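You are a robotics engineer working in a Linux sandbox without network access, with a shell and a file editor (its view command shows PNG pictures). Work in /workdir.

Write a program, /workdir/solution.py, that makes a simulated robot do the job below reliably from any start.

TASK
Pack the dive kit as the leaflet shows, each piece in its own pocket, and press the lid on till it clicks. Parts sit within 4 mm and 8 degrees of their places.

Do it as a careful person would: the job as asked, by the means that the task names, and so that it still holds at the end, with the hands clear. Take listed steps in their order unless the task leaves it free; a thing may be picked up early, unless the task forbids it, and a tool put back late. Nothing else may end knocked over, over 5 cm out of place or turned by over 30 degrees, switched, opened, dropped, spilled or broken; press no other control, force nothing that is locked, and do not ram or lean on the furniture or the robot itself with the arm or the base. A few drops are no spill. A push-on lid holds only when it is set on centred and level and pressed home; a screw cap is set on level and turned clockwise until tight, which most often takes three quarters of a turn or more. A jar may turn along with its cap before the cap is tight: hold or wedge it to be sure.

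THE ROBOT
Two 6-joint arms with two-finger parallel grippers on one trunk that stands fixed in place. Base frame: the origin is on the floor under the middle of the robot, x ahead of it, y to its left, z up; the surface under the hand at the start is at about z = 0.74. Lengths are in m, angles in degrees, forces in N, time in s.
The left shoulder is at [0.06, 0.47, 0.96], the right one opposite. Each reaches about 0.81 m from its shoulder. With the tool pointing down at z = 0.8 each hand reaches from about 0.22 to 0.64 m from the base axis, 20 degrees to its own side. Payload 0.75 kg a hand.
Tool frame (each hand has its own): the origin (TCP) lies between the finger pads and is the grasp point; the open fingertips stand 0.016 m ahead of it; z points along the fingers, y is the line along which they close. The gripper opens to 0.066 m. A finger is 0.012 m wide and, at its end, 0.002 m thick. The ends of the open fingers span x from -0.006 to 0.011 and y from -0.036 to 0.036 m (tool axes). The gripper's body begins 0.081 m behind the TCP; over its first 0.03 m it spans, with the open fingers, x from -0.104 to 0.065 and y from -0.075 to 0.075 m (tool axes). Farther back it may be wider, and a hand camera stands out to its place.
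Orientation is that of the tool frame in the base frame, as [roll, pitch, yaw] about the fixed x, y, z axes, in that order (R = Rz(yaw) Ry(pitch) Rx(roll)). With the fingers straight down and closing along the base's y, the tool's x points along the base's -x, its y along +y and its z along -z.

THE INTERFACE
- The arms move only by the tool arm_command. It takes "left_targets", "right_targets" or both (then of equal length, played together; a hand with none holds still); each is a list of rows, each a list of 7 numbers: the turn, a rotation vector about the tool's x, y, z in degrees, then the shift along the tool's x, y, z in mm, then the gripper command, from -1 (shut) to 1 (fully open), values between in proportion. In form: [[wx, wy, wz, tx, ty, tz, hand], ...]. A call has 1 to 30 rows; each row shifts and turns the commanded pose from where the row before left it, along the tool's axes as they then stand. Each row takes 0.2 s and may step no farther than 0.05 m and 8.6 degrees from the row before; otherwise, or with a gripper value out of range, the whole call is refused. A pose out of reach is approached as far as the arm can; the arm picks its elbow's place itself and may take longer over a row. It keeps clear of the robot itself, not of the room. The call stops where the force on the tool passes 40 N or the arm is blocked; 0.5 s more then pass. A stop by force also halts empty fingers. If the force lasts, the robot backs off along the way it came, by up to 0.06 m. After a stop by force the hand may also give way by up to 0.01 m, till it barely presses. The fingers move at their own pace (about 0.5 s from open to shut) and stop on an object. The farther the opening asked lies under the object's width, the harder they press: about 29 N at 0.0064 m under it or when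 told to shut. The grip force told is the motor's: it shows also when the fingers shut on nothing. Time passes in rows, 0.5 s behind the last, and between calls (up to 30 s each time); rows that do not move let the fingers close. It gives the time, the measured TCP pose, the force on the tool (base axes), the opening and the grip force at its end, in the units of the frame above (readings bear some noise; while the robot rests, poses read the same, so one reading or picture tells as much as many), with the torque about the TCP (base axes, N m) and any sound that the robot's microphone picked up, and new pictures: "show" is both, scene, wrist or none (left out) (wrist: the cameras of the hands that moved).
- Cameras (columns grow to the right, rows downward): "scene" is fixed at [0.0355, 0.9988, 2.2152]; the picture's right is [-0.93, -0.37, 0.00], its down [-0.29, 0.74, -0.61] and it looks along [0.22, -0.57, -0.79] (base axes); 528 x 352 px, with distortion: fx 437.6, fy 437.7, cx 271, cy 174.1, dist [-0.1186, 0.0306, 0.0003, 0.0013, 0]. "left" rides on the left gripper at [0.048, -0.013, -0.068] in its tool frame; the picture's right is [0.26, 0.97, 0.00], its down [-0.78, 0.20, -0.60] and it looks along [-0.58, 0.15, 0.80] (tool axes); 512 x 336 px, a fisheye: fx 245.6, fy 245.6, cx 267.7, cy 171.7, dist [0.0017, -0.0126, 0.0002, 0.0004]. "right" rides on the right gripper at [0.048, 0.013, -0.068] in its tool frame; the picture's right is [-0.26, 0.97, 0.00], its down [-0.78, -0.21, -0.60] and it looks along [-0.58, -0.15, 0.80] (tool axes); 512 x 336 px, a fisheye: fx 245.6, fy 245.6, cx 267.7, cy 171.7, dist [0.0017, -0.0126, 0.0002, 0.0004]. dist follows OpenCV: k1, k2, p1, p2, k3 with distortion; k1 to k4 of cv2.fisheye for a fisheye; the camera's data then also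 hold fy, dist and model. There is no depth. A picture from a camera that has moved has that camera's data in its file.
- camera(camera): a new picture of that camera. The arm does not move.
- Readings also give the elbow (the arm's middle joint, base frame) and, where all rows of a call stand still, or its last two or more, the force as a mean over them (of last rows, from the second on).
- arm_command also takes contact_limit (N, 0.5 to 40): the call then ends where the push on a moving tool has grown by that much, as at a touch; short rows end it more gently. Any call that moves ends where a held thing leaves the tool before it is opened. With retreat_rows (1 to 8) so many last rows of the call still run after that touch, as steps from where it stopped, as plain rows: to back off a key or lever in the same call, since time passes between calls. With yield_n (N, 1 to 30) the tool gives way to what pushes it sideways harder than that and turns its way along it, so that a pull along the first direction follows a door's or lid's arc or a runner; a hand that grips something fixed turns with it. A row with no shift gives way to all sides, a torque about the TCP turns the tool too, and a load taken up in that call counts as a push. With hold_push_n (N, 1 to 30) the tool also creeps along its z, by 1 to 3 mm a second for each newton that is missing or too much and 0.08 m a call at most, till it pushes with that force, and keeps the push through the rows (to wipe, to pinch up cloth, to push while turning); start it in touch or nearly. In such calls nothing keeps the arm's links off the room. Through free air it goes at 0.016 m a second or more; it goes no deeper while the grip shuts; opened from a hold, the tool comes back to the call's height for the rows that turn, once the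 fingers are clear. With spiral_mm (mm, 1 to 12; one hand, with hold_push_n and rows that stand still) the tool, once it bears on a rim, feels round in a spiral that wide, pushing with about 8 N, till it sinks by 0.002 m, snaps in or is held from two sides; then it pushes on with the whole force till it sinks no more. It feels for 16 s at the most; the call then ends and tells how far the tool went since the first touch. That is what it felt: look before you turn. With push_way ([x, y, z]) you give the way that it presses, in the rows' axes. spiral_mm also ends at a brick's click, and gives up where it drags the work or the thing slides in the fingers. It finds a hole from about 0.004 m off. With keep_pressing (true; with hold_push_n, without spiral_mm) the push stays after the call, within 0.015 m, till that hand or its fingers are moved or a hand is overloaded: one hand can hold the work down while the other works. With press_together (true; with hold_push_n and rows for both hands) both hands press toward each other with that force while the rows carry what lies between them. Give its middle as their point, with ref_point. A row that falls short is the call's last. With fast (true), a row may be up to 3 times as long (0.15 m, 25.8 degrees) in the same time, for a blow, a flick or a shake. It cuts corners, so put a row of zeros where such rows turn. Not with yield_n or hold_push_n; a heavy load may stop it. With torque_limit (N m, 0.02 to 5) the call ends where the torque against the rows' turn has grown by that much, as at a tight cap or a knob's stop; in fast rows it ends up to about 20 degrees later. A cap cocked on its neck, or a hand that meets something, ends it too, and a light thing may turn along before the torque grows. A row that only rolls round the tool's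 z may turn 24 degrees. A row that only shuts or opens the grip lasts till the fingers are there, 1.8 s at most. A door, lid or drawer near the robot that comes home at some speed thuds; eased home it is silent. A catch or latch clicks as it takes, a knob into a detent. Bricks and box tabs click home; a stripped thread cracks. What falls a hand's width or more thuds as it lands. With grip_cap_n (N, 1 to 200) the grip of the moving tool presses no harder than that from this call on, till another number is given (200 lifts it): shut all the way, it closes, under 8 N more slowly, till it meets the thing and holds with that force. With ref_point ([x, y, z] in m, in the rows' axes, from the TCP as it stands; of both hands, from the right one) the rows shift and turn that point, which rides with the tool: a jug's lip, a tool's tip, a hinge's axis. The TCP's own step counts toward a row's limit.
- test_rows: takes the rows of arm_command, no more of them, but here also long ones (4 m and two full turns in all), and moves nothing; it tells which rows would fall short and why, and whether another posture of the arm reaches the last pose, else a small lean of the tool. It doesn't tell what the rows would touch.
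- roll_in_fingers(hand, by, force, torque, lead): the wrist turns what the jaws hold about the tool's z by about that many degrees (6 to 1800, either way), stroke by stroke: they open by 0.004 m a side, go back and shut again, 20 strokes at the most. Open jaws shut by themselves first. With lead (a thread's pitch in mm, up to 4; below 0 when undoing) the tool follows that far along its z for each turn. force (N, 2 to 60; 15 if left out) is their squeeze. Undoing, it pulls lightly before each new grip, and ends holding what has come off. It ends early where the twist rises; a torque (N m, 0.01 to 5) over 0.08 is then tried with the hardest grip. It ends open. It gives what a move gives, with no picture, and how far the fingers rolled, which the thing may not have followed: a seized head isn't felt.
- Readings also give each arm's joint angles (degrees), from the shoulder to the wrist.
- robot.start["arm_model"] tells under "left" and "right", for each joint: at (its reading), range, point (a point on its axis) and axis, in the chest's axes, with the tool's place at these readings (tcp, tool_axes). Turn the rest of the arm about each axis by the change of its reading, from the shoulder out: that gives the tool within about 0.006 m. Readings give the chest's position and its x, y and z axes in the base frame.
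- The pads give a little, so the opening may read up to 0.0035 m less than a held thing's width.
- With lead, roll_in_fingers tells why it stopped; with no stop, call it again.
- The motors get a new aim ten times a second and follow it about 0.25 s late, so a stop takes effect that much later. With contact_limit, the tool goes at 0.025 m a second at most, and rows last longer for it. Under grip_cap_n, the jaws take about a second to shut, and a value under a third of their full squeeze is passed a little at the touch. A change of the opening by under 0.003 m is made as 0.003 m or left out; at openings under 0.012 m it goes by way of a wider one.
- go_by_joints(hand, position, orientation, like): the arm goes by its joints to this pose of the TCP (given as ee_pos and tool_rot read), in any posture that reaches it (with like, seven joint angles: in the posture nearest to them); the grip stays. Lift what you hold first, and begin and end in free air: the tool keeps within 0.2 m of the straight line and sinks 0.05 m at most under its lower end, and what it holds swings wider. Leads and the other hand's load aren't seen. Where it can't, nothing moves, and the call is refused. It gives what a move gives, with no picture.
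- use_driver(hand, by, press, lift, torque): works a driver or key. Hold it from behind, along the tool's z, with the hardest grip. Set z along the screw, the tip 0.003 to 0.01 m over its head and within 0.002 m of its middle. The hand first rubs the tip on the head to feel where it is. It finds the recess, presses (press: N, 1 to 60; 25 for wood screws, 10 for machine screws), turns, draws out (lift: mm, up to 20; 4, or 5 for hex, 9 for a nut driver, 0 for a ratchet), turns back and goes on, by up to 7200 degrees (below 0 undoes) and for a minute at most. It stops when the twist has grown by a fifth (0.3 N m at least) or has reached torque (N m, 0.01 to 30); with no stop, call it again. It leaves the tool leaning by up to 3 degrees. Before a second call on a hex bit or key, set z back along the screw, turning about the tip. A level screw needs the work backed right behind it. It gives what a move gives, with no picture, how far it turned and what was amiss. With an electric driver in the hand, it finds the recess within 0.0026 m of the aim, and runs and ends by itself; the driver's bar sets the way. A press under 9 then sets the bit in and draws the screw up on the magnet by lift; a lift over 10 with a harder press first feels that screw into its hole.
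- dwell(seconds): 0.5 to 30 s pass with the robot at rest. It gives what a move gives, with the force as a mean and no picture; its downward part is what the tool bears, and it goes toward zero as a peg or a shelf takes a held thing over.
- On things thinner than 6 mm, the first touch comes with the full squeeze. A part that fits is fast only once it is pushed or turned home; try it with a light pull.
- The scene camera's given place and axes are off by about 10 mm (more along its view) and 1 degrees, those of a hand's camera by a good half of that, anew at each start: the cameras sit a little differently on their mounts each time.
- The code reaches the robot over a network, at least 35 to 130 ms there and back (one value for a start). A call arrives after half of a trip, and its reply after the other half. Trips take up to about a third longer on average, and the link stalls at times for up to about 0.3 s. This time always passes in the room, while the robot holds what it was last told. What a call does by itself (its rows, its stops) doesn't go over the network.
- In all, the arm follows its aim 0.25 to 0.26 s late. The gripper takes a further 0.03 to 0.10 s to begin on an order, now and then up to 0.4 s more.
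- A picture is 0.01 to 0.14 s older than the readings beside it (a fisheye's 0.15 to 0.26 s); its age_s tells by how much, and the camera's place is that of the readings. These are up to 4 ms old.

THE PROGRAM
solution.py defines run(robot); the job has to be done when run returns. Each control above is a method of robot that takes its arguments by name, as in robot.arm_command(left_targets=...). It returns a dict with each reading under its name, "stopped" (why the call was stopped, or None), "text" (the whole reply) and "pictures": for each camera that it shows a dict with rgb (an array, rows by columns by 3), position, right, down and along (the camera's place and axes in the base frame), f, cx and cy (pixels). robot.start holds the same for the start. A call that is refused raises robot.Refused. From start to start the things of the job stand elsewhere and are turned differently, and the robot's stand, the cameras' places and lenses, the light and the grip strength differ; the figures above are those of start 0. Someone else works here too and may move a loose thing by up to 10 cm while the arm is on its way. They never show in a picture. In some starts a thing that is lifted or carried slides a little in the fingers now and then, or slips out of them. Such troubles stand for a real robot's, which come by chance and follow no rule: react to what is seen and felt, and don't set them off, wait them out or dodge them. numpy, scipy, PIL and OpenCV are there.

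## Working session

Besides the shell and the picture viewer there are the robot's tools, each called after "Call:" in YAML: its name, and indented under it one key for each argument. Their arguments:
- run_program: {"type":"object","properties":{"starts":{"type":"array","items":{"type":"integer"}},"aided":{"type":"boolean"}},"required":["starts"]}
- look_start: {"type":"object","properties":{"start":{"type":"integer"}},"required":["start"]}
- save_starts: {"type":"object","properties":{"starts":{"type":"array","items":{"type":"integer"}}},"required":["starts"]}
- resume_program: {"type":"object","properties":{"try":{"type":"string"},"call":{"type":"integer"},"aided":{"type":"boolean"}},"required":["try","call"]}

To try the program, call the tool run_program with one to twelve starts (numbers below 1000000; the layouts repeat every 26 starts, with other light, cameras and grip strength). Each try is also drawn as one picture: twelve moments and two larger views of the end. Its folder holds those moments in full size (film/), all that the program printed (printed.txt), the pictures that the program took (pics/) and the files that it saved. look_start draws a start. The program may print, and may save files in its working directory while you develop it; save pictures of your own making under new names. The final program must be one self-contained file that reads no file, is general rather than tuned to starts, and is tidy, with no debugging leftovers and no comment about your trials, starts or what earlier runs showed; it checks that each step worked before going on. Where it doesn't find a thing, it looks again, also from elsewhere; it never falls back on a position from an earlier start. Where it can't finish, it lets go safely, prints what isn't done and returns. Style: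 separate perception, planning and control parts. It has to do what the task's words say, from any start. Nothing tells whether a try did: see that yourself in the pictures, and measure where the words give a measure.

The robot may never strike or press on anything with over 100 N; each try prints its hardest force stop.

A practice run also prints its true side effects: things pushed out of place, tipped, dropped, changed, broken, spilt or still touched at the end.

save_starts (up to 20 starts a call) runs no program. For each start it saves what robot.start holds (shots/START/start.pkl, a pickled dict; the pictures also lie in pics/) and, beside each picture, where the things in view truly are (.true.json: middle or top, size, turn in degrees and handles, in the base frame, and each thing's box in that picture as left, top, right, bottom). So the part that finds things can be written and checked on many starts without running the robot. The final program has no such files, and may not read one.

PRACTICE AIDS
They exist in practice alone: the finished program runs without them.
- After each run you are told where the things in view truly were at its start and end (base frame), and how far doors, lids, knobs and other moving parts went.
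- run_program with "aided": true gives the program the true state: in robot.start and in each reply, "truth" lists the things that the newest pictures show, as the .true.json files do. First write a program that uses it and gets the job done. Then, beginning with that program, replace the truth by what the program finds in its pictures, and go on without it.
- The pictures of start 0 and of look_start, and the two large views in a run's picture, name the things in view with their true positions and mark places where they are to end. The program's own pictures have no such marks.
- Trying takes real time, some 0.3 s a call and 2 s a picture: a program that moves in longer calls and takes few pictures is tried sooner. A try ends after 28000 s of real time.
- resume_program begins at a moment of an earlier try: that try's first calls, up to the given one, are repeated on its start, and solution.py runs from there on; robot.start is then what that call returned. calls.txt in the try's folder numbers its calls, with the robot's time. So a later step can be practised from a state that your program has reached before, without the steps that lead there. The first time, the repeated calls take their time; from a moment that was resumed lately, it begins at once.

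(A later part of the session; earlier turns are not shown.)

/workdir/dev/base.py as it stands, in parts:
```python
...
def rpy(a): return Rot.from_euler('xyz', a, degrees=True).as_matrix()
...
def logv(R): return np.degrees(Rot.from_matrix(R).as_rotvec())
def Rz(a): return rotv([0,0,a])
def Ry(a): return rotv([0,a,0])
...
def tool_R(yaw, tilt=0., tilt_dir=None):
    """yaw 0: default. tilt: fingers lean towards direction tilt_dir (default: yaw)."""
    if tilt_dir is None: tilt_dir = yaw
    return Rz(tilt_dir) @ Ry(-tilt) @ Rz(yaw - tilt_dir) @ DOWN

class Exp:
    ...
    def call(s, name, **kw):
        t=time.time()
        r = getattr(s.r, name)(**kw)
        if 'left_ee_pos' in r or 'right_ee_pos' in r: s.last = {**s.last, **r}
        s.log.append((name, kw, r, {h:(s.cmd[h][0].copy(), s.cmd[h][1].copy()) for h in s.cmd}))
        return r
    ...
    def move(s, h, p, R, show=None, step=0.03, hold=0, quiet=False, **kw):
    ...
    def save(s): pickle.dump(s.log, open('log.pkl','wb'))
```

View /workdir/view/a.png

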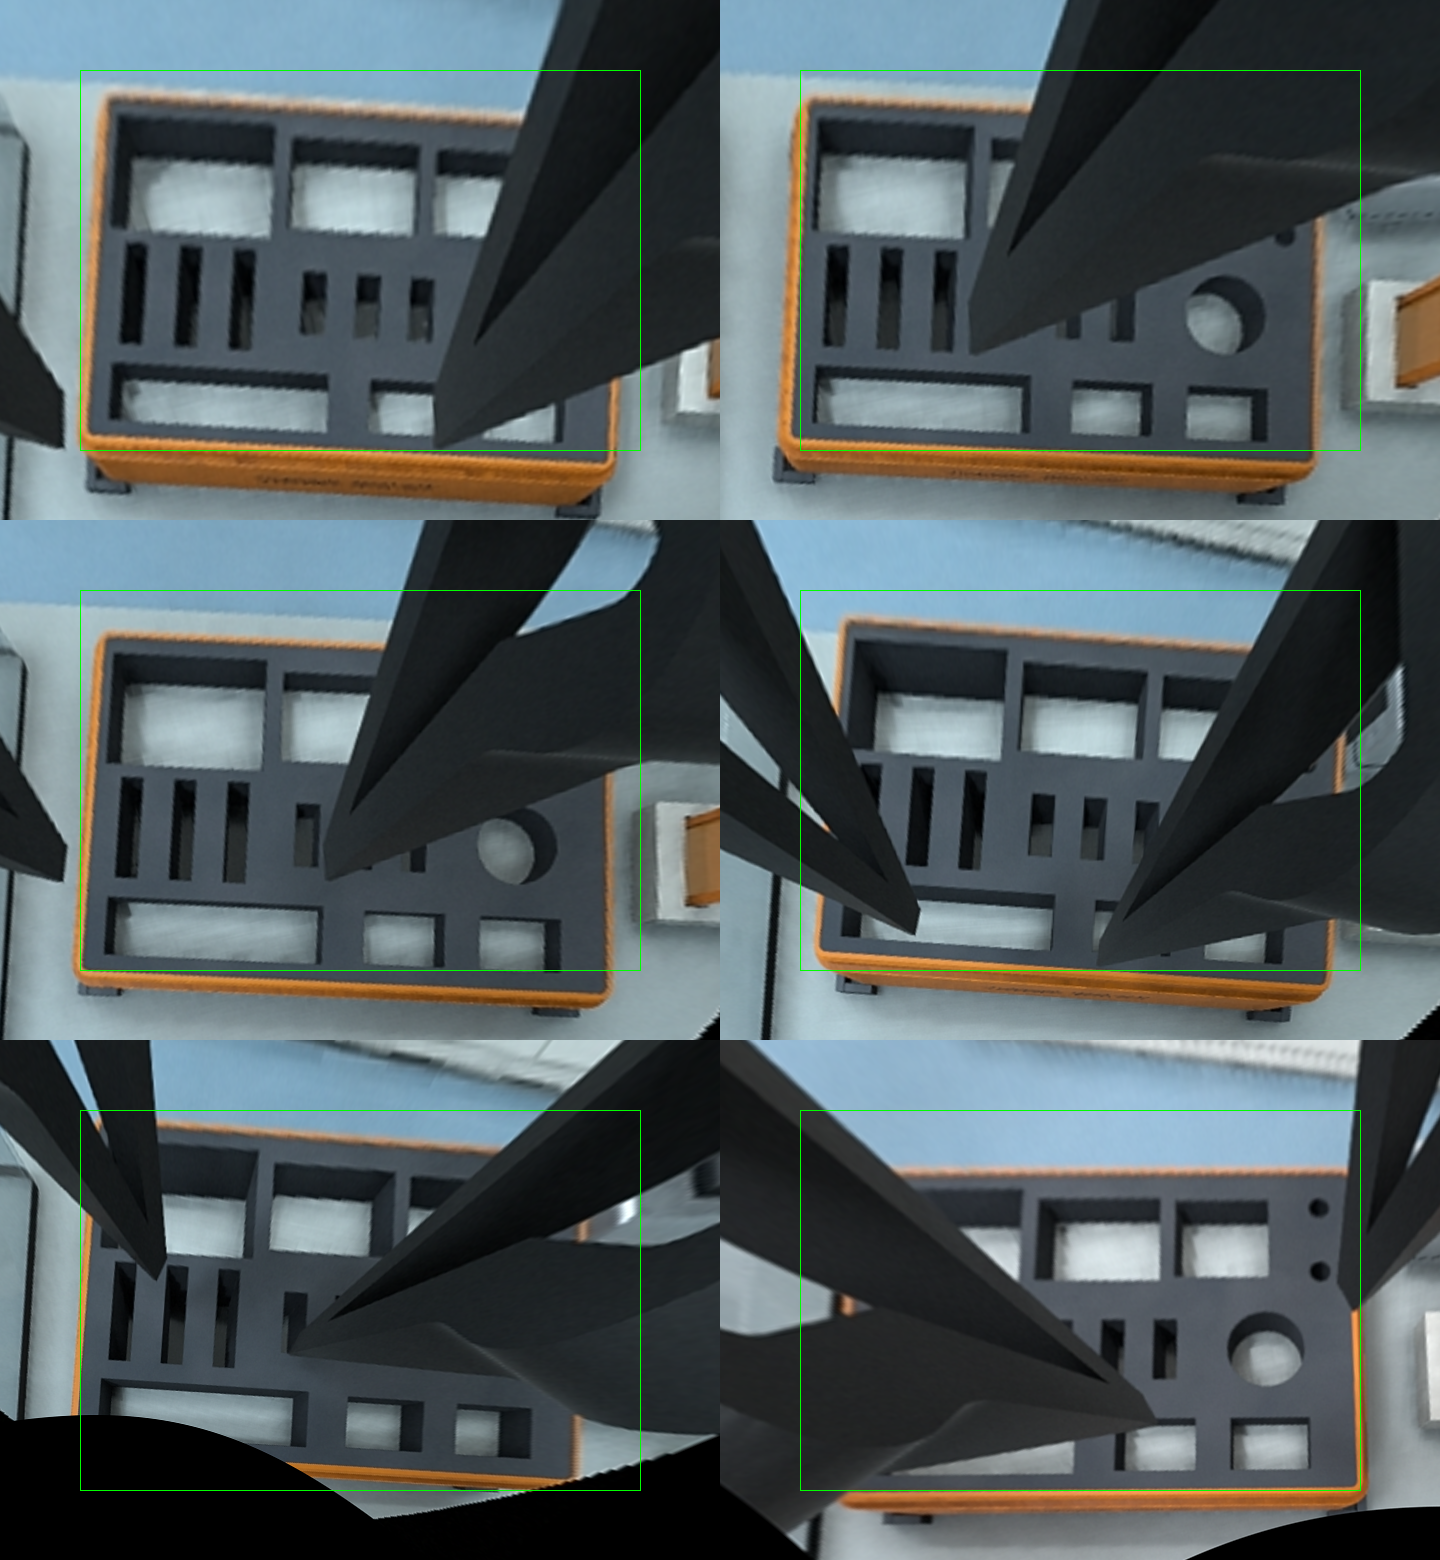

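View /workdir/view/b.png

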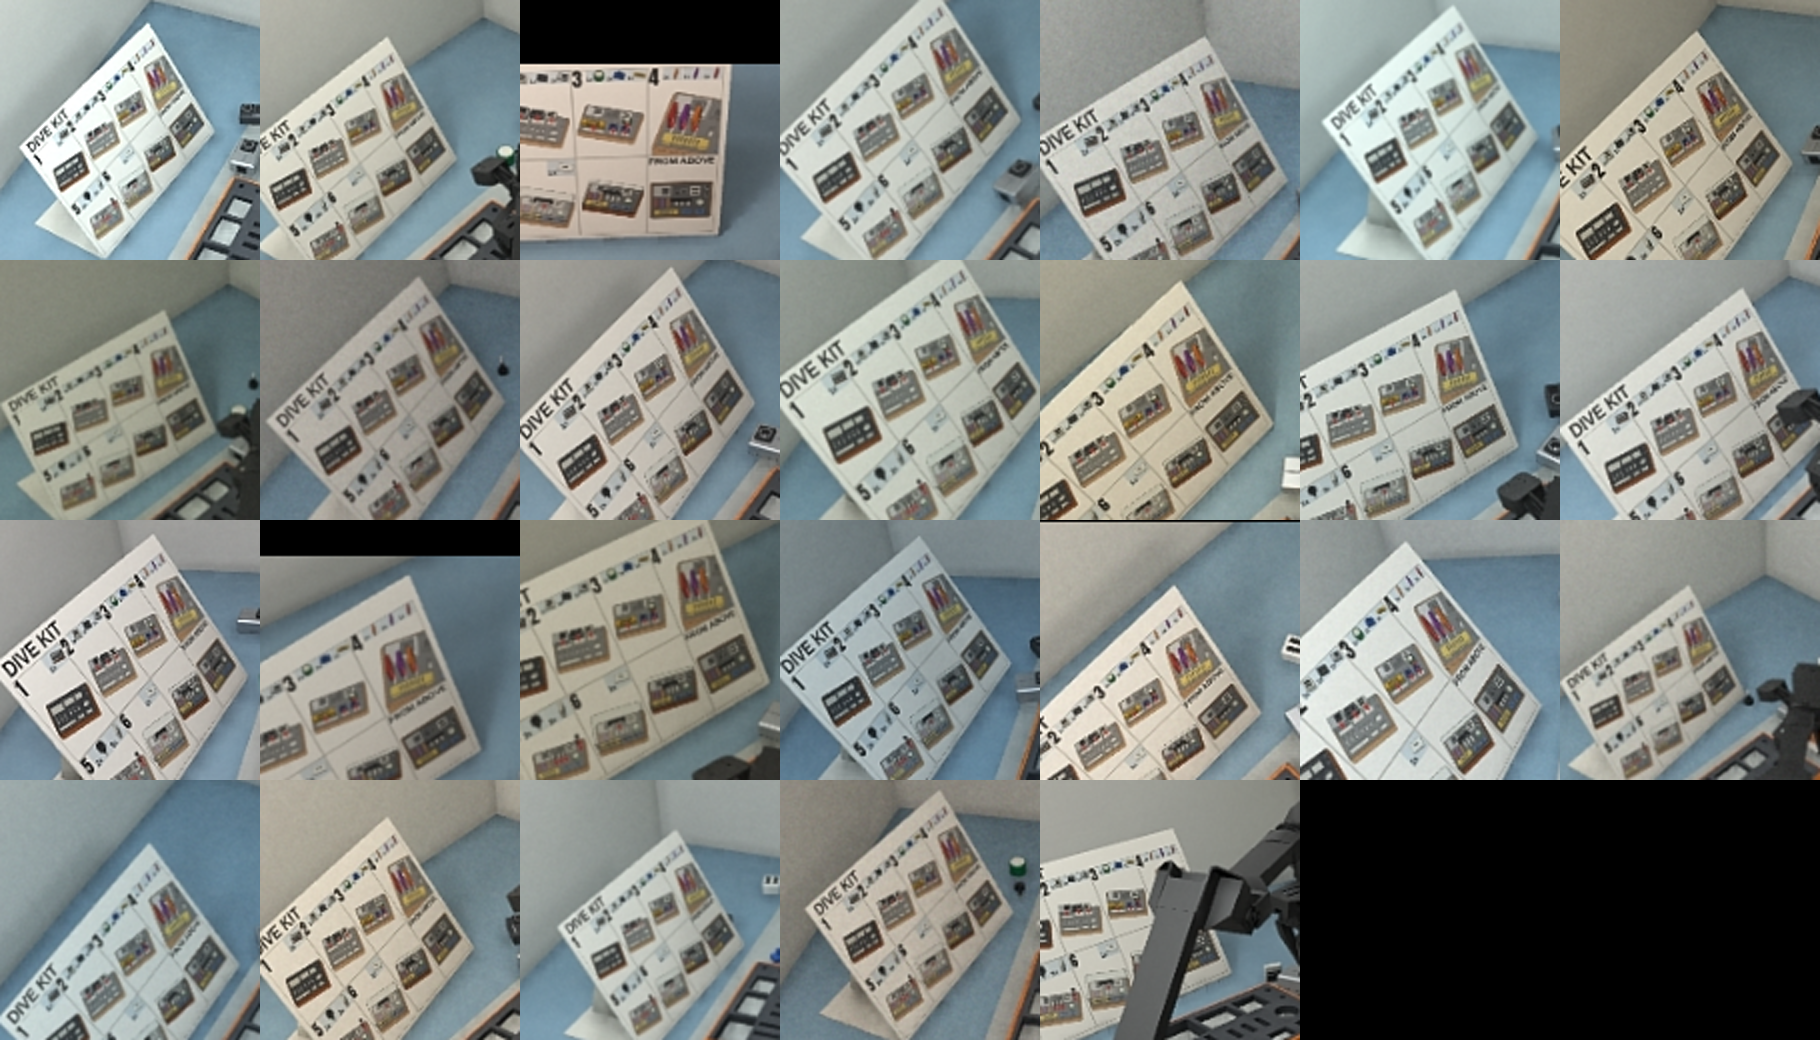

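```bash
cd /workdir; cat > dev/kin.py <<'EOF'
import numpy as np
from base import *
UP=np.hypot(0.3,0.06); BEND=np.degrees(np.arctan2(0.06,0.3)); FORE=0.3; HAND=0.2
SH={'left':np.array([0.06,0.47,0.96]),'right':np.array([0.06,-0.47,0.96])}
SG={'left':-1.,'right':1.}
LO=np.array([-175,-104,2,-175,-105,-175.]); HI=np.array([175,70,178,175,126,175.])
FLIP=np.diag([1.,1,1])
def fk(h,q,frames=False):
    s=SG[h]
    R1=Rz(s*q[0]); R2=R1@Ry(q[1]); e=SH[h]+R2@np.array([0.06,0,0.3]); R3=R2@Ry(q[2])
    w=e+R3[:,2]*FORE; R4=R3@Rz(s*q[3]); R5=R4@Ry(q[4]); R6=R5@Rz(s*q[5]); p=w+R6[:,2]*HAND
    if frames: return p,R6,[SH[h],SH[h],e,w,w,w],[s*R1[:,2],R1[:,1],R1[:,1],s*R3[:,2],R4[:,1],s*R5[:,2]]
    return p,R6
def ik(h,p,R):
    s=SG[h]; w=np.array(p)-HAND*R[:,2]-SH[h]
    a=np.degrees(np.arctan2(w[1],w[0])); r=np.hypot(w[0],w[1]); d=np.hypot(r,w[2])
    c=(d*d-UP*UP-FORE*FORE)/(2*UP*FORE)
    if abs(c)>1: return None
    el=np.arccos(c); q2=np.degrees(np.arctan2(r,w[2])-np.arctan2(FORE*np.sin(el),UP+FORE*c))-BEND; q3=np.degrees(el)+BEND
    M=(Rz(a)@Ry(q2+q3)).T@R
    q5=np.degrees(np.arccos(np.clip(M[2,2],-1,1))); q4=np.degrees(np.arctan2(M[1,2],M[0,2])); q6=np.degrees(np.arctan2(M[2,1],-M[2,0]))
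    return np.array([s*a,q2,q3,s*q4,q5,s*q6])
def jac(h,q):
    p,R,P,A=fk(h,q,True)
    return np.array([np.r_[np.cross(a,p-o),a] for o,a in zip(P,A)]).T
if __name__=='__main__':
    log=pickle.load(open('runs/004_start0/log.pkl','rb'))
    for l in log[::3]:
        r=l[2]
        for h in ('left','right'):
            q=np.delete(r[h+'_joint angles'],2); p,R=fk(h,q)
            print(h,np.round((p-r[h+'_ee_pos'])*1000,1),np.round(logv(R.T@rpy(r[h+'_tool_rot'])),2), np.round(ik(h,r[h+'_ee_pos'],rpy(r[h+'_tool_rot']))-q,2))
EOF
PYTHONPATH=dev python3 dev/kin.py
cat > dev/build_exp.sh <<'EOF'
#!/bin/bash
cd /workdir
( cat dev/base.py; sed -e '/^from base/d' -e '/^if __name__/,$d' dev/kin.py; cat "$@" ) > solution.py
EOF
chmod +x dev/build_exp.sh
```

```text
Traceback (most recent call last):
  File "/workdir/dev/kin.py", line 2, in <module>
    from base import *
  File "/workdir/dev/base.py", line 1, in <module>
    import numpy as np, cv2, pickle, os, time
ModuleNotFoundError: No module named 'cv2'
```

```bash
cd /workdir; echo $PYTHONPATH; python3 dev/kin.py
```

```text
left [ 0.6  0.1 -0.1] [-0.   -0.04  0.01] [ 0.08 -0.08  0.12 -0.04 -0.06  0.07]
right [ 0.6 -0.1 -0.2] [ 0.02  0.06 -0.01] [ 0.05 -0.06  0.04  0.01  0.08  0.03]
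left [ 0.6  0.  -0.7] [ 0.02 -0.1   0.01] [ 0.04 -0.34  0.56 -0.12 -0.28  0.15]
right [ 0.4 -0.3 -0.1] [-0.02 -0.03  0.09] [ 0.05 -0.08  0.09  0.01 -0.05  0.14]
left [ 0.2 -0.3 -0.4] [-0.04  0.02 -0.07] [-0.   -0.1   0.12 -0.02  0.03  0.05]
right [ 0.5 -0.2 -0.1] [-0.02 -0.03  0.09] [ 0.04 -0.1   0.12  0.01 -0.06  0.13]
left [ 0.7 -0.4 -0.3] [-0.04 -0.01 -0.02] [ 0.01 -0.16  0.16 -0.05  0.    0.06]
right [0.3 0.2 0. ] [ 0.08 -0.07  0.08] [ 0.04 -0.1   0.14 -0.09 -0.07  0.13]
left [ 0.3 -0.5 -0.3] [ 0.02 -0.02 -0.07] [-0.06 -0.12  0.1   0.01 -0.    0.  ]
right [ 0.2 -0.2 -1.2] [-0.05 -0.08  0.04] [ 0.01 -0.16  0.08  0.05  0.    0.02]
left [ 0.7 -0.3 -0. ] [-0.02  0.08  0.02] [-0.01 -0.08  0.11  0.01  0.05 -0.04]
right [ 0.1  0.3 -0.7] [-0.03 -0.04  0.02] [-0.03 -0.14  0.05 -0.    0.04 -0.01]
left [ 0.1 -0.1 -0.3] [ 0.01 -0.02  0.02] [-0.01 -0.06  0.02  0.01  0.02 -0.04]
right [ 0.3 -0.1 -0.9] [-0.01 -0.16 -0.06] [ 0.03 -0.28  0.39 -0.   -0.27 -0.03]
```

```bash
cd /workdir; sed -i 's/UP=np.hypot(0.3,0.06); BEND=np.degrees(np.arctan2(0.06,0.3))/UP=np.hypot(0.3,0.05955); BEND=np.degrees(np.arctan2(0.05955,0.3))/; s/np.array(\[0.06,0,0.3\])/np.array([0.05955,0,0.3])/' dev/kin.py; python3 dev/kin.py | head -4
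cat > dev/e2.py <<'EOF'
def jmove(e,h,q,show=None,hold=0,step=0.035):
    p0,R0=e.cmd[h]; q0=ik(h,p0,R0); p1,R1=fk(h,q)
    n=int(max(1,np.ceil(np.linalg.norm(p1-p0)/step),np.ceil(np.abs(q-q0).max()/5)))
    while True:
        rows=[]; pp,RR=p0,R0
        for k in range(1,n+1):
            p,R=fk(h,q0+(q-q0)*k/n)
            rows.append([*logv(RR.T@R),*(RR.T@(p-pp)*1000),e.grip[h]]); pp,RR=p,R
        a=np.array(rows)
        if np.linalg.norm(a[:,:3],axis=1).max()<8.4 and np.linalg.norm(a[:,3:6],axis=1).max()<48: break
        n+=1
    rows+=[[0,0,0,0,0,0,e.grip[h]]]*hold
    rows=[[float(x) for x in r] for r in rows]
    e.cmd[h]=(p1,R1)
    while rows:
        part,rows=rows[:30],rows[30:]
        a={h+'_targets':part}
        if show and not rows: a['show']=show
        r=e.call('arm_command',**a)
    if r['stopped']: print('STOP',r['stopped'])
    return r
def ok(q): return q is not None and (q>LO+3).all() and (q<HI-3).all() and q[2]>24 and abs(q[3])<70 and q[4]>15
def run(robot):
    e = Exp(robot); rng=np.random.default_rng(int(robot.start['left_ee_pos'][1]*1e4)%1000)
    case=np.array([t for t in robot.start['truth'] if t['name']=='red filter'][0]['centre'])+[0.01,0.24,0]
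    try:
        for h in ('left','right'):
            other='right' if h=='left' else 'left'
            e.move(other,[0.35,0.40*(1 if other=='left' else -1),1.0],tool_R(0))
            sg=1 if h=='left' else -1
            e.move(h,[0.55,0.25*sg,1.0],tool_R(0,30))
            for g in (1,0.3,-0.4,-1,1):
                e.grip[h]=g; e.move(h,[0.55,0.25*sg,1.0],tool_R(0,30),hold=3,show='wrist',quiet=True)
            n=0
            while n<22:
                yaw=rng.uniform(-130,130)-40*sg; p=case+[rng.uniform(-.12,.06),rng.uniform(-.13,.13)+0.04*sg,0]; p[2]=rng.uniform(0.86,0.95)
                R=tool_R(yaw,rng.uniform(-10,35),-45*sg+rng.uniform(-60,60))
                q=ik(h,p,R)
                if not ok(q): continue
                c=p+R@[0.048,0,-0.068]; d=R@[-0.58,0.15*sg,0.8]; v=case-c
                if d@v/np.linalg.norm(v)<0.8: continue
                n+=1
                e.grip[h]=1 if n%3 else -1
                jmove(e,h,q,hold=2,show='wrist')
                for k in range(8):
                    dq=rng.normal(0,1,6)*[.6,.8,1.0,1,1,1.5]
                    jmove(e,h,q+dq)
                if n%5==0:
                    e.call('dwell',seconds=3); e.call('dwell',seconds=10)
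            e.grip[h]=1
            e.move(h,e.cmd[h][0]*[1,1,0]+[0,0,0.97],e.cmd[h][1],quiet=True)
            jmove(e,h,ik(h,[0.35,0.40*sg,1.0],tool_R(0)))
    finally:
        e.save()
EOF
dev/build_exp.sh dev/e2.py
```

```text
left [0.4 0.4 0.2] [-0.   -0.04  0.01] [ 0.08  0.01  0.01 -0.04 -0.04  0.07]
right [ 0.2 -0.3 -0.1] [ 0.02  0.06 -0.01] [ 0.05  0.03 -0.06  0.01  0.1   0.03]
left [ 0.4  0.2 -0.3] [ 0.02 -0.1   0.01] [ 0.04 -0.22  0.4  -0.11 -0.25  0.13]
right [-0.1 -0.4 -0. ] [-0.02 -0.03  0.09] [ 0.05  0.01 -0.02  0.01 -0.03  0.14]
```

Call:
run_program:
  starts: [0,4,9]
  aided: true

```text
start 0: the program ran to its end; ended at 638 s after 439 calls; force stops 0; side effects: none; picture: runs/005_start0/film.png
truly, at the start (base frame, m): silver housing middle [0.61, -0.19, 0.768], turned -85.0 degrees; kit camera middle [0.65, -0.32, 0.763], turned 18.0 degrees; twin charger middle [0.64, -0.449, 0.762], turned 1.0 degrees; yellow float middle [0.389, -0.279, 0.762], turned -156.0 degrees; green dive light middle [0.315, -0.2, 0.76], turned -167.0 degrees; blue buckle middle [0.337, -0.359, 0.761], turned -178.0 degrees; blue buckle middle [0.553, -0.474, 0.758], turned 36.0 degrees; red filter middle [0.5, -0.21, 0.774], turned 0.0 degrees; purple filter middle [0.5, -0.24, 0.774], turned 0.0 degrees; orange filter middle [0.5, -0.18, 0.774], turned 0.0 degrees; white battery middle [0.583, -0.376, 0.765], turned -4.0 degrees; white battery middle [0.5, -0.315, 0.769], turned 0.0 degrees; white battery middle [0.5, -0.345, 0.769], turned 0.0 degrees; black knob screw middle [0.411, -0.587, 0.762], turned 22.0 degrees; black knob screw middle [0.482, -0.464, 0.761], turned 173.0 degrees; clear case lid middle [0.475, 0.325, 0.779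], turned 1.0 degrees
truly, at the end (base frame, m): silver housing middle [0.61, -0.19, 0.768], turned -85.0 degrees; kit camera middle [0.65, -0.32, 0.763], turned 18.0 degrees; twin charger middle [0.64, -0.449, 0.762], turned 1.0 degrees; yellow float middle [0.389, -0.279, 0.762], turned -156.0 degrees; green dive light middle [0.315, -0.2, 0.76], turned -167.0 degrees; blue buckle middle [0.337, -0.359, 0.761], turned -178.0 degrees; blue buckle middle [0.553, -0.474, 0.758], turned 36.0 degrees; red filter middle [0.5, -0.21, 0.774], turned 0.0 degrees; purple filter middle [0.5, -0.24, 0.774], turned 0.0 degrees; orange filter middle [0.5, -0.18, 0.774], turned 0.0 degrees; white battery middle [0.583, -0.376, 0.765], turned -4.0 degrees; white battery middle [0.5, -0.315, 0.769], turned 0.0 degrees; white battery middle [0.5, -0.345, 0.769], turned 0.0 degrees; black knob screw middle [0.411, -0.587, 0.762], turned 22.0 degrees; black knob screw middle [0.482, -0.464, 0.761], turned 173.0 degrees; clear case lid middle [0.475, 0.325, 0.779], turned 1.0 degrees
right cmd [ 0.35 -0.4   1.  ] err mm [ 4.3  3.3 -1.7] deg [-0.1  0.8 -0.2] F [10.3, 3.5, 3.3] q [13.9, -8.6, 0.0, 111.6, 0.1, 77.9, 14.0] t 1.4 None
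left cmd [0.55 0.25 1.  ] err mm [ -1.   -1.7 -14.2] deg [-0.   1.7  0.2] F [13.4, -7.5, 1.3] q [29.4, 20.0, 0.0, 81.5, -16.7, 54.6, 36.3] t 4.0 None
left cmd [0.35 0.4  1.  ] err mm [ 1.6 -3.8 -3.5] deg [-1.   0.6  0.1] F [10.4, -3.4, 0.9] q [13.5, -9.3, 0.0, 112.7, 1.2, 77.0, 13.2] t 328.5 None
right cmd [ 0.55 -0.25  1.  ] err mm [-5.2 -4.6 -0.6] deg [ 0.1  0.4 -0.3] F [-10.3, -5.7, -1.6] q [29.2, 17.6, 0.0, 82.9, -17.3, 54.5, 36.4] t 330.9 None

start 4: the program ran to its end; ended at 650 s after 439 calls; force stops 0; side effects: none; picture: runs/005_start4/film.png
truly, at the start (base frame, m): silver housing middle [0.623, -0.204, 0.768], turned -129.0 degrees; kit camera middle [0.335, -0.293, 0.763], turned 79.0 degrees; twin charger middle [0.62, -0.327, 0.762], turned -6.0 degrees; yellow float middle [0.358, -0.092, 0.762], turned -105.0 degrees; green dive light middle [0.5, -0.433, 0.763], turned -2.0 degrees; blue buckle middle [0.309, -0.207, 0.757], turned -103.0 degrees; blue buckle middle [0.694, -0.463, 0.753], turned -162.0 degrees; red filter middle [0.5, -0.21, 0.774], turned 0.0 degrees; purple filter middle [0.5, -0.24, 0.774], turned 0.0 degrees; orange filter middle [0.5, -0.18, 0.774], turned 0.0 degrees; white battery middle [0.523, -0.515, 0.757], turned -131.0 degrees; white battery middle [0.5, -0.315, 0.769], turned 0.0 degrees; white battery middle [0.5, -0.345, 0.769], turned 0.0 degrees; black knob screw middle [0.42, -0.315, 0.761], turned 114.0 degrees; black knob screw middle [0.343, -0.477, 0.765], turned -161.0 degrees; clear case lid middle [0.576, 0.336, 0.779], turned 13.0 degrees
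truly, at the end (base frame, m): silver housing middle [0.623, -0.204, 0.768], turned -129.0 degrees; kit camera middle [0.335, -0.293, 0.763], turned 79.0 degrees; twin charger middle [0.62, -0.327, 0.762], turned -6.0 degrees; yellow float middle [0.358, -0.092, 0.762], turned -105.0 degrees; green dive light middle [0.5, -0.433, 0.763], turned -2.0 degrees; blue buckle middle [0.309, -0.207, 0.757], turned -103.0 degrees; blue buckle middle [0.694, -0.463, 0.753], turned -162.0 degrees; red filter middle [0.5, -0.21, 0.774], turned 0.0 degrees; orange filter middle [0.5, -0.18, 0.774], turned 0.0 degrees; white battery middle [0.523, -0.515, 0.757], turned -131.0 degrees; white battery middle [0.5, -0.315, 0.769], turned 0.0 degrees; white battery middle [0.5, -0.345, 0.769], turned 0.0 degrees; black knob screw middle [0.42, -0.315, 0.761], turned 114.0 degrees; black knob screw middle [0.343, -0.477, 0.765], turned -161.0 degrees; clear case lid middle [0.576, 0.336, 0.779], turned 13.0 degrees; knob holder middle [0.436, -0.405, 0.759], turned -90.0 degrees
right cmd [ 0.35 -0.4   1.  ] err mm [ 1.2  1.3 -2.6] deg [-0.   0.7  0.2] F [9.3, 2.7, 2.0] q [13.7, -9.3, 0.0, 112.5, 0.1, 77.5, 13.4] t 1.6 None
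left cmd [0.55 0.25 1.  ] err mm [ 0.7  0.  -3.5] deg [-0.4  0.9  0.5] F [8.9, -4.5, 3.2] q [29.2, 19.3, 0.0, 80.8, -16.7, 55.1, 36.2] t 4.0 None
left cmd [0.35 0.4  1.  ] err mm [ 2.1 -3.6 -3.4] deg [-0.9  0.4 -0.4] F [8.7, -1.5, 0.9] q [13.5, -9.3, 0.0, 112.7, 1.0, 76.9, 12.8] t 333.7 None
right cmd [ 0.55 -0.25  1.  ] err mm [-2.9 -6.7  2.5] deg [ 0.2  0.4 -0. ] F [-9.9, -6.3, -2.1] q [28.7, 17.6, 0.0, 82.4, -16.7, 54.7, 35.3] t 336.1 None

start 9: the program ran to its end; ended at 653 s after 439 calls; force stops 0; side effects: none; picture: runs/005_start9/film.png
truly, at the start (base frame, m): silver housing middle [0.694, -0.168, 0.768], turned 11.0 degrees; kit camera middle [0.625, -0.301, 0.763], turned 82.0 degrees; twin charger middle [0.505, -0.561, 0.754], turned 149.0 degrees; yellow float middle [0.407, 0.017, 0.762], turned 116.0 degrees; green dive light middle [0.446, -0.313, 0.763], turned 149.0 degrees; blue buckle middle [0.605, -0.499, 0.753], turned -165.0 degrees; blue buckle middle [0.393, -0.227, 0.761], turned 0.0 degrees; red filter middle [0.55, -0.21, 0.774], turned 0.0 degrees; purple filter middle [0.55, -0.24, 0.774], turned 0.0 degrees; orange filter middle [0.55, -0.18, 0.774], turned 0.0 degrees; white battery middle [0.725, -0.412, 0.745], turned 87.0 degrees; white battery middle [0.55, -0.315, 0.769], turned 0.0 degrees; white battery middle [0.55, -0.345, 0.769], turned 0.0 degrees; black knob screw middle [0.431, -0.391, 0.761], turned -64.0 degrees; black knob screw middle [0.782, -0.411, 0.749], turned -15.0 degrees; clear case lid middle [0.55, 0.308, 0.779], turned 0.0 degrees
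truly, at the end (base frame, m): silver housing middle [0.694, -0.168, 0.768], turned 11.0 degrees; kit camera middle [0.625, -0.301, 0.763], turned 82.0 degrees; twin charger middle [0.505, -0.561, 0.754], turned 149.0 degrees; yellow float middle [0.407, 0.017, 0.762], turned 116.0 degrees; green dive light middle [0.446, -0.313, 0.763], turned 149.0 degrees; blue buckle middle [0.605, -0.499, 0.753], turned -165.0 degrees; blue buckle middle [0.393, -0.227, 0.761], turned 0.0 degrees; red filter middle [0.55, -0.21, 0.774], turned 0.0 degrees; purple filter middle [0.55, -0.24, 0.774], turned 0.0 degrees; orange filter middle [0.55, -0.18, 0.774], turned 0.0 degrees; white battery middle [0.725, -0.412, 0.745], turned 87.0 degrees; white battery middle [0.55, -0.315, 0.769], turned 0.0 degrees; white battery middle [0.55, -0.345, 0.769], turned 0.0 degrees; black knob screw middle [0.431, -0.391, 0.761], turned -64.0 degrees; black knob screw middle [0.782, -0.411, 0.749], turned -15.0 degrees; clear case lid middle [0.499, 0.295, 0.779], turned 0.0 degrees
right cmd [ 0.35 -0.4   1.  ] err mm [ 1.9  2.2 -4.5] deg [0.2 0.9 0.1] F [9.6, 2.4, 3.3] q [13.6, -9.0, 0.0, 112.6, 0.4, 77.2, 13.4] t 2.4 None
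left cmd [0.55 0.25 1.  ] err mm [-1.6 -3.7  5.8] deg [-1.1 -0.   0.1] F [0.9, -0.4, 3.3] q [29.6, 18.3, 0.0, 80.8, -16.5, 55.0, 36.4] t 5.2 None
left cmd [0.35 0.4  1.  ] err mm [ 0.9 -0.7 -2.7] deg [-0.5  0.9 -0.3] F [9.9, -2.7, 1.9] q [13.2, -9.3, 0.0, 112.6, 0.7, 77.6, 12.7] t 342.1 None
right cmd [ 0.55 -0.25  1.  ] err mm [-1.4 -2.3  0.1] deg [ 0.3  1.  -0.2] F [-9.7, -6.1, -2.8] q [29.0, 18.6, 0.0, 81.0, -16.4, 55.5, 35.4] t 344.5 None
```

```bash
cd /workdir; cat > dev/plot.py <<'EOF'
import numpy as np, cv2
COL=[(200,60,0),(0,0,220),(0,150,0),(180,0,180),(0,140,220),(100,100,100)]
def panel(series,title='',w=400,h=300,line=False):
    im=np.full((h,w,3),255,np.uint8)
    X=np.concatenate([np.ravel(s[0]) for s in series]); Y=np.concatenate([np.ravel(s[1]) for s in series])
    x0,x1,y0,y1=X.min(),X.max()+1e-9,Y.min(),Y.max()+1e-9
    def px(x,y): return (int(40+(x-x0)/(x1-x0)*(w-50)),int(h-20-(y-y0)/(y1-y0)*(h-40)))
    if y0<0<y1: cv2.line(im,px(x0,0),px(x1,0),(200,200,200))
    if x0<0<x1: cv2.line(im,px(0,y0),px(0,y1),(200,200,200))
    for k,s in enumerate(series):
        pts=[px(a,b) for a,b in zip(s[0],s[1])]
        for p in pts: cv2.circle(im,p,2,COL[k%6],-1)
        if line: cv2.polylines(im,[np.array(pts)],False,COL[k%6])
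    for t,p in (('%.3g'%y1,(0,22)),('%.3g'%y0,(0,h-20)),('%.3g'%x0,(35,h-5)),('%.3g'%x1,(w-45,h-5)),(title,(60,12))): cv2.putText(im,t,p,0,0.42,(0,0,0),1,cv2.LINE_AA)
    return im
def grid(ps,cols,out):
    ps=list(ps)
    while len(ps)%cols: ps.append(np.full_like(ps[0],255))
    cv2.imwrite(out,np.vstack([np.hstack(ps[i:i+cols]) for i in range(0,len(ps),cols)]))
EOF
cat > dev/t2.py <<'EOF'
import sys; sys.path.insert(0,'dev')
from kin import *; from plot import *
ps=[]
D={}
for s in (0,4,9):
    log=pickle.load(open(f'runs/005_start{s}/log.pkl','rb'))
    for h in ('left','right'):
        rows=[]; prev=None
        for l in log[1:]:
            r=l[2]; q=np.delete(r[h+'_joint angles'],2)
            if h+'_targets' in l[1] and prev is not None:
                qc=ik(h,*l[3][h]); tau=jac(h,q).T@np.r_[r[h+'_contact_force'],r[h+'_wrist_torque']]
                rows.append(np.r_[qc,q,prev,tau])
            if l[0]=='dwell' and s==0 and h=='left' and len(rows)<150: print(np.round(q-prev,1))
            prev=q
        D[s,h]=np.array(rows)
pickle.dump(D,open('dev/fric.pkl','wb'))
for j in range(6):
    ser=[]
    for k in [(0,'left'),(4,'right')]:
        a=D[k]; ser.append((np.clip(a[:,6+j]-a[:,12+j],-3,3),a[:,j]-a[:,6+j]))
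    ps.append(panel(ser,f'j{j}: cmd-q vs dq'))
for j in range(6):
    ser=[]
    for k in [(0,'left'),(4,'right')]:
        a=D[k]; ser.append((a[:,j]-a[:,6+j],a[:,18+j]))
    ps.append(panel(ser,f'j{j}: tau vs cmd-q'))
grid(ps,3,'view/a.png')
EOF
python3 dev/t2.py
```

```text
[0.1 0.  0.  0.  0.  0. ]
[ 0.   0.  -0.1  0.   0.1  0. ]
[-0.1  0.1 -0.2  0.1  0.1 -0.1]
[ 0.   0.  -0.2  0.   0.1  0. ]
[ 0.1 -0.2  0.1 -0.1  0.   0. ]
[ 0.  -0.3  0.   0.  -0.1 -0.1]
```

View /workdir/view/a.png

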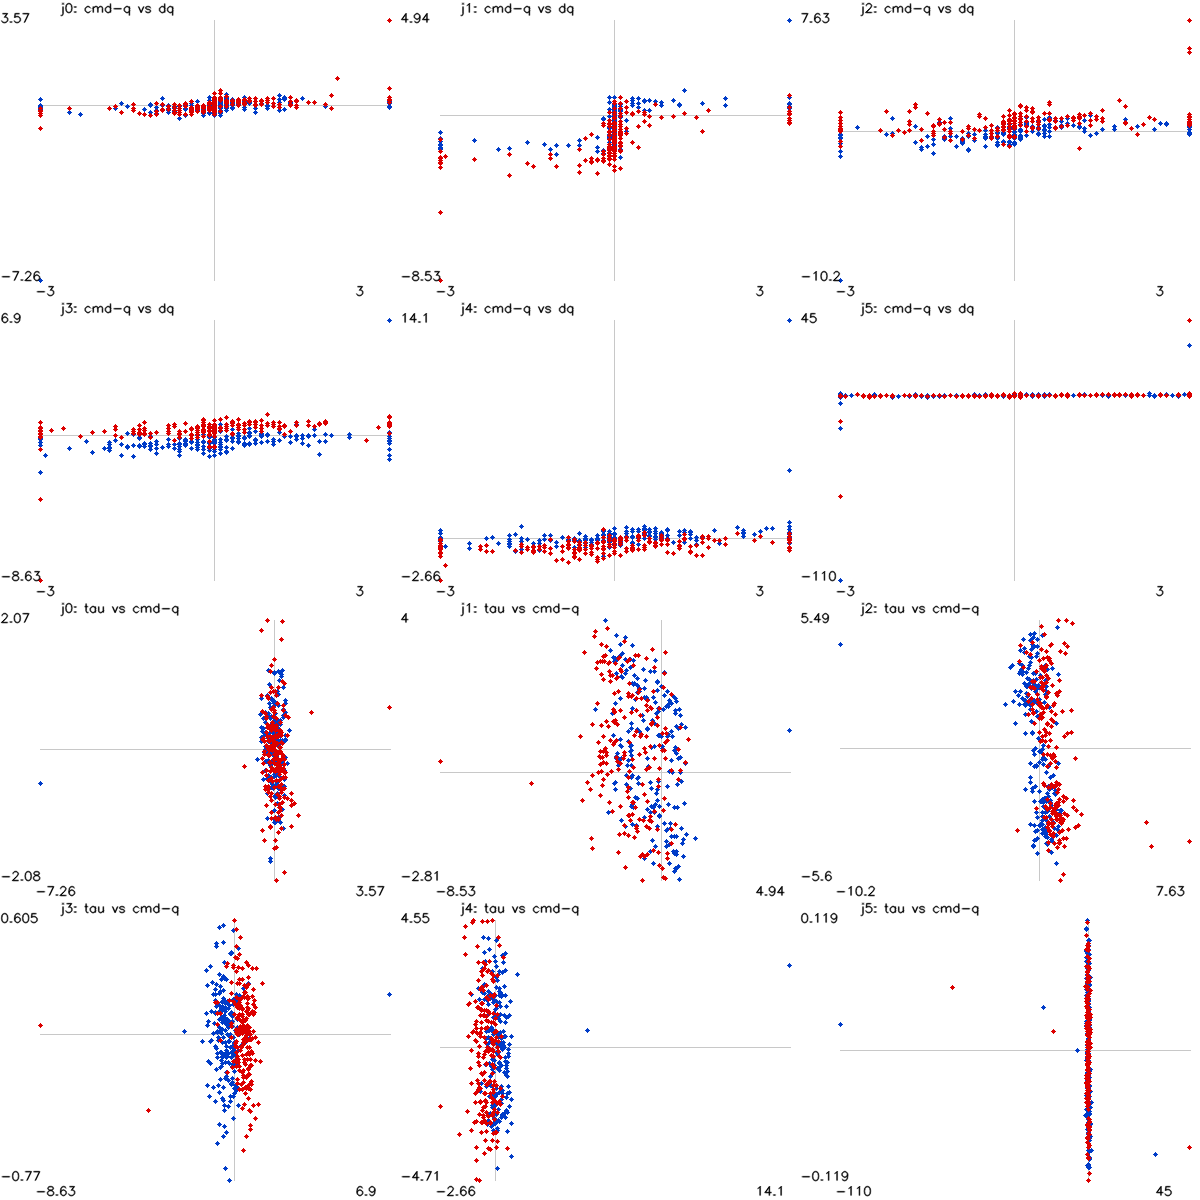

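```bash
cd /workdir; cat > dev/t3.py <<'EOF'
import sys; sys.path.insert(0,'dev')
from kin import *; from plot import *
D=pickle.load(open('dev/fric.pkl','rb'))
ps=[]
a=D[4,'right'][10:110]
n=np.arange(len(a))
for j in range(6):
    e=np.clip(a[:,j]-a[:,6+j],-3,3); dq=np.clip(a[:,6+j]-a[:,12+j],-1,1)
    ps.append(panel([(n,e),(n,dq*0.5),(n,-a[:,18+j]/np.abs(a[:,18+j]).max())],f'j{j} cmd-q (blue), dq (red), -tau (green)',w=1500,h=220,line=True))
grid(ps,1,'view/a.png')
EOF
python3 dev/t3.py
```

```text
(no output)
```

View /workdir/view/a.png

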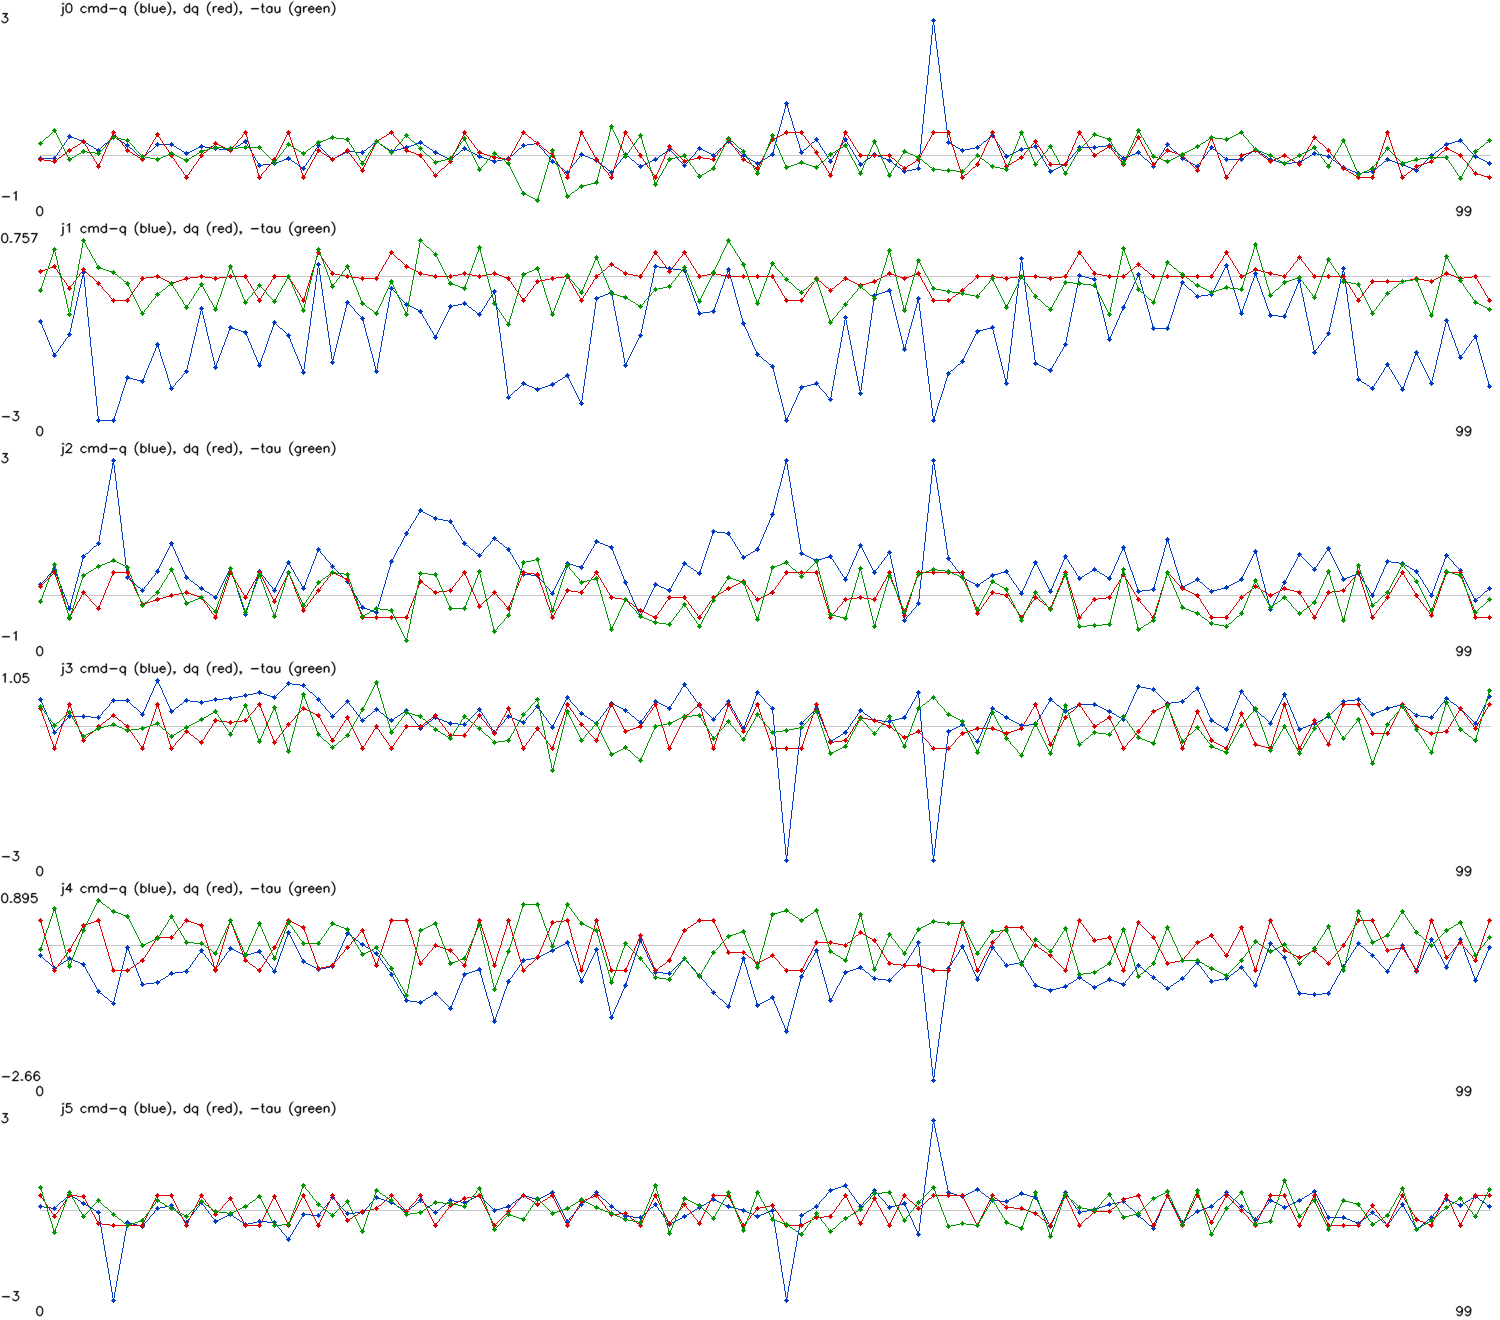

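```bash
cd /workdir; sed '/^def run/,$d' dev/e2.py > dev/ecommon.py; cat > dev/e3.py <<'EOF'
def run(robot):
    e = Exp(robot); h='right'; marks=[]
    try:
        e.move('left',[0.35,0.40,1.0],tool_R(0))
        P=np.array([0.5,-0.15,0.88]); R=tool_R(20,10)
        e.move(h,P,R); q=ik(h,P,R)
        marks.append(('zero',len(e.log)))
        for k in range(20): e.move(h,P,R,quiet=True)
        for j in (0,1,2,4):
            marks.append((f'j{j}',len(e.log)))
            A=3 if j==1 else 1.5
            for d in np.r_[np.linspace(0,A,11),np.linspace(A,-A,21),np.linspace(-A,0,11)]:
                qq=q.copy(); qq[j]+=d; jmove(e,h,qq)
        marks.append(('z',len(e.log)))
        for d in np.r_[np.linspace(0,20,11),np.linspace(20,-20,21),np.linspace(-20,0,11)]:
            e.move(h,P+[0,0,d/1000],R,quiet=True)
        marks.append(('zcl',len(e.log)))
        for d in np.r_[np.linspace(0,20,11),np.linspace(20,-20,21),np.linspace(-20,0,11)]:
            r=e.move(h,P+[0,0,d/1000],R,quiet=True,contact_limit=30)
        marks.append(('dwell',len(e.log)))
        for k in range(10): e.call('dwell',seconds=2)
        marks.append(('end',len(e.log)))
    finally:
        pickle.dump(marks,open('marks.pkl','wb'))
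        e.save()
EOF
dev/build_exp.sh dev/ecommon.py dev/e3.py
```

```text
(no output)
```

Call:
run_program:
  starts: [0]

```text
start 0: the program ran to its end; ended at 258 s after 290 calls; force stops 0; side effects: none; picture: runs/006_start0/film.png
truly, at the start (base frame, m): silver housing middle [0.61, -0.19, 0.768], turned -85.0 degrees; kit camera middle [0.65, -0.32, 0.763], turned 18.0 degrees; twin charger middle [0.64, -0.449, 0.762], turned 1.0 degrees; yellow float middle [0.389, -0.279, 0.762], turned -156.0 degrees; green dive light middle [0.315, -0.2, 0.76], turned -167.0 degrees; blue buckle middle [0.337, -0.359, 0.761], turned -178.0 degrees; blue buckle middle [0.553, -0.474, 0.758], turned 36.0 degrees; red filter middle [0.5, -0.21, 0.774], turned 0.0 degrees; purple filter middle [0.5, -0.24, 0.774], turned 0.0 degrees; orange filter middle [0.5, -0.18, 0.774], turned 0.0 degrees; white battery middle [0.583, -0.376, 0.765], turned -4.0 degrees; white battery middle [0.5, -0.315, 0.769], turned 0.0 degrees; white battery middle [0.5, -0.345, 0.769], turned 0.0 degrees; black knob screw middle [0.411, -0.587, 0.762], turned 22.0 degrees; black knob screw middle [0.482, -0.464, 0.761], turned 173.0 degrees; clear case lid middle [0.475, 0.325, 0.779], turned 1.0 degrees
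truly, at the end (base frame, m): silver housing middle [0.61, -0.19, 0.768], turned -85.0 degrees; kit camera middle [0.65, -0.32, 0.763], turned 18.0 degrees; twin charger middle [0.64, -0.449, 0.762], turned 1.0 degrees; yellow float middle [0.389, -0.279, 0.762], turned -156.0 degrees; green dive light middle [0.315, -0.2, 0.76], turned -167.0 degrees; blue buckle middle [0.337, -0.359, 0.761], turned -178.0 degrees; blue buckle middle [0.553, -0.474, 0.758], turned 36.0 degrees; red filter middle [0.5, -0.21, 0.774], turned 0.0 degrees; purple filter middle [0.5, -0.24, 0.774], turned 0.0 degrees; orange filter middle [0.5, -0.18, 0.774], turned 0.0 degrees; white battery middle [0.583, -0.376, 0.765], turned -4.0 degrees; white battery middle [0.5, -0.315, 0.769], turned 0.0 degrees; white battery middle [0.5, -0.345, 0.769], turned 0.0 degrees; black knob screw middle [0.411, -0.587, 0.762], turned 22.0 degrees; black knob screw middle [0.482, -0.464, 0.761], turned 173.0 degrees; clear case lid middle [0.475, 0.325, 0.779], turned 1.0 degrees
left cmd [0.35 0.4  1.  ] err mm [ 3.5 -2.5 -2.6] deg [-0.5  0.6  0. ] F [10.5, -2.9, 1.2] q [13.5, -9.0, 0.0, 112.2, 0.6, 77.3, 13.3] t 3.0 None
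right cmd [ 0.5  -0.15  0.88] err mm [-2.8 -3.4  0.5] deg [-0.3  0.3 -0.5] F [-11.1, -9.5, 0.7] q [37.0, 35.5, 0.0, 72.5, -3.5, 63.0, 18.8] t 5.4 None
```

```bash
cd /workdir; cat > dev/t4.py <<'EOF'
import sys; sys.path.insert(0,'dev')
from kin import *; from plot import *
d=sys.argv[1]
log=pickle.load(open(d+'/log.pkl','rb')); M=pickle.load(open(d+'/marks.pkl','rb')); h='right'
ps=[]
for (n,a),(_,b) in zip(M,M[1:]):
    L=log[a:b]
    qc=np.array([ik(h,*l[3][h]) for l in L]); q=np.array([np.delete(l[2][h+'_joint angles'],2) for l in L]); t=np.array([l[2]['clock'] for l in L])
    pc=np.array([l[3][h][0] for l in L]); p=np.array([l[2][h+'_ee_pos'] for l in L])
    ps.append(panel([(t,q[:,j]-qc[0,j]) for j in range(6)],n+' q-q0',line=True,w=380,h=260))
    if n[0]=='j': j=int(n[1]); ps.append(panel([(qc[:,j]-qc[0,j],q[:,j]-qc[0,j])],n+' q vs cmd',line=True,w=380,h=260))
    else: ps.append(panel([(t,(p[:,j]-pc[0,j])*1000) for j in range(3)]+[(t,(pc[:,2]-pc[0,2])*1000)],n+' p',line=True,w=380,h=260))
grid(ps,4,'view/a.png')
EOF
python3 dev/t4.py runs/006_start0
```

```text
(no output)
```

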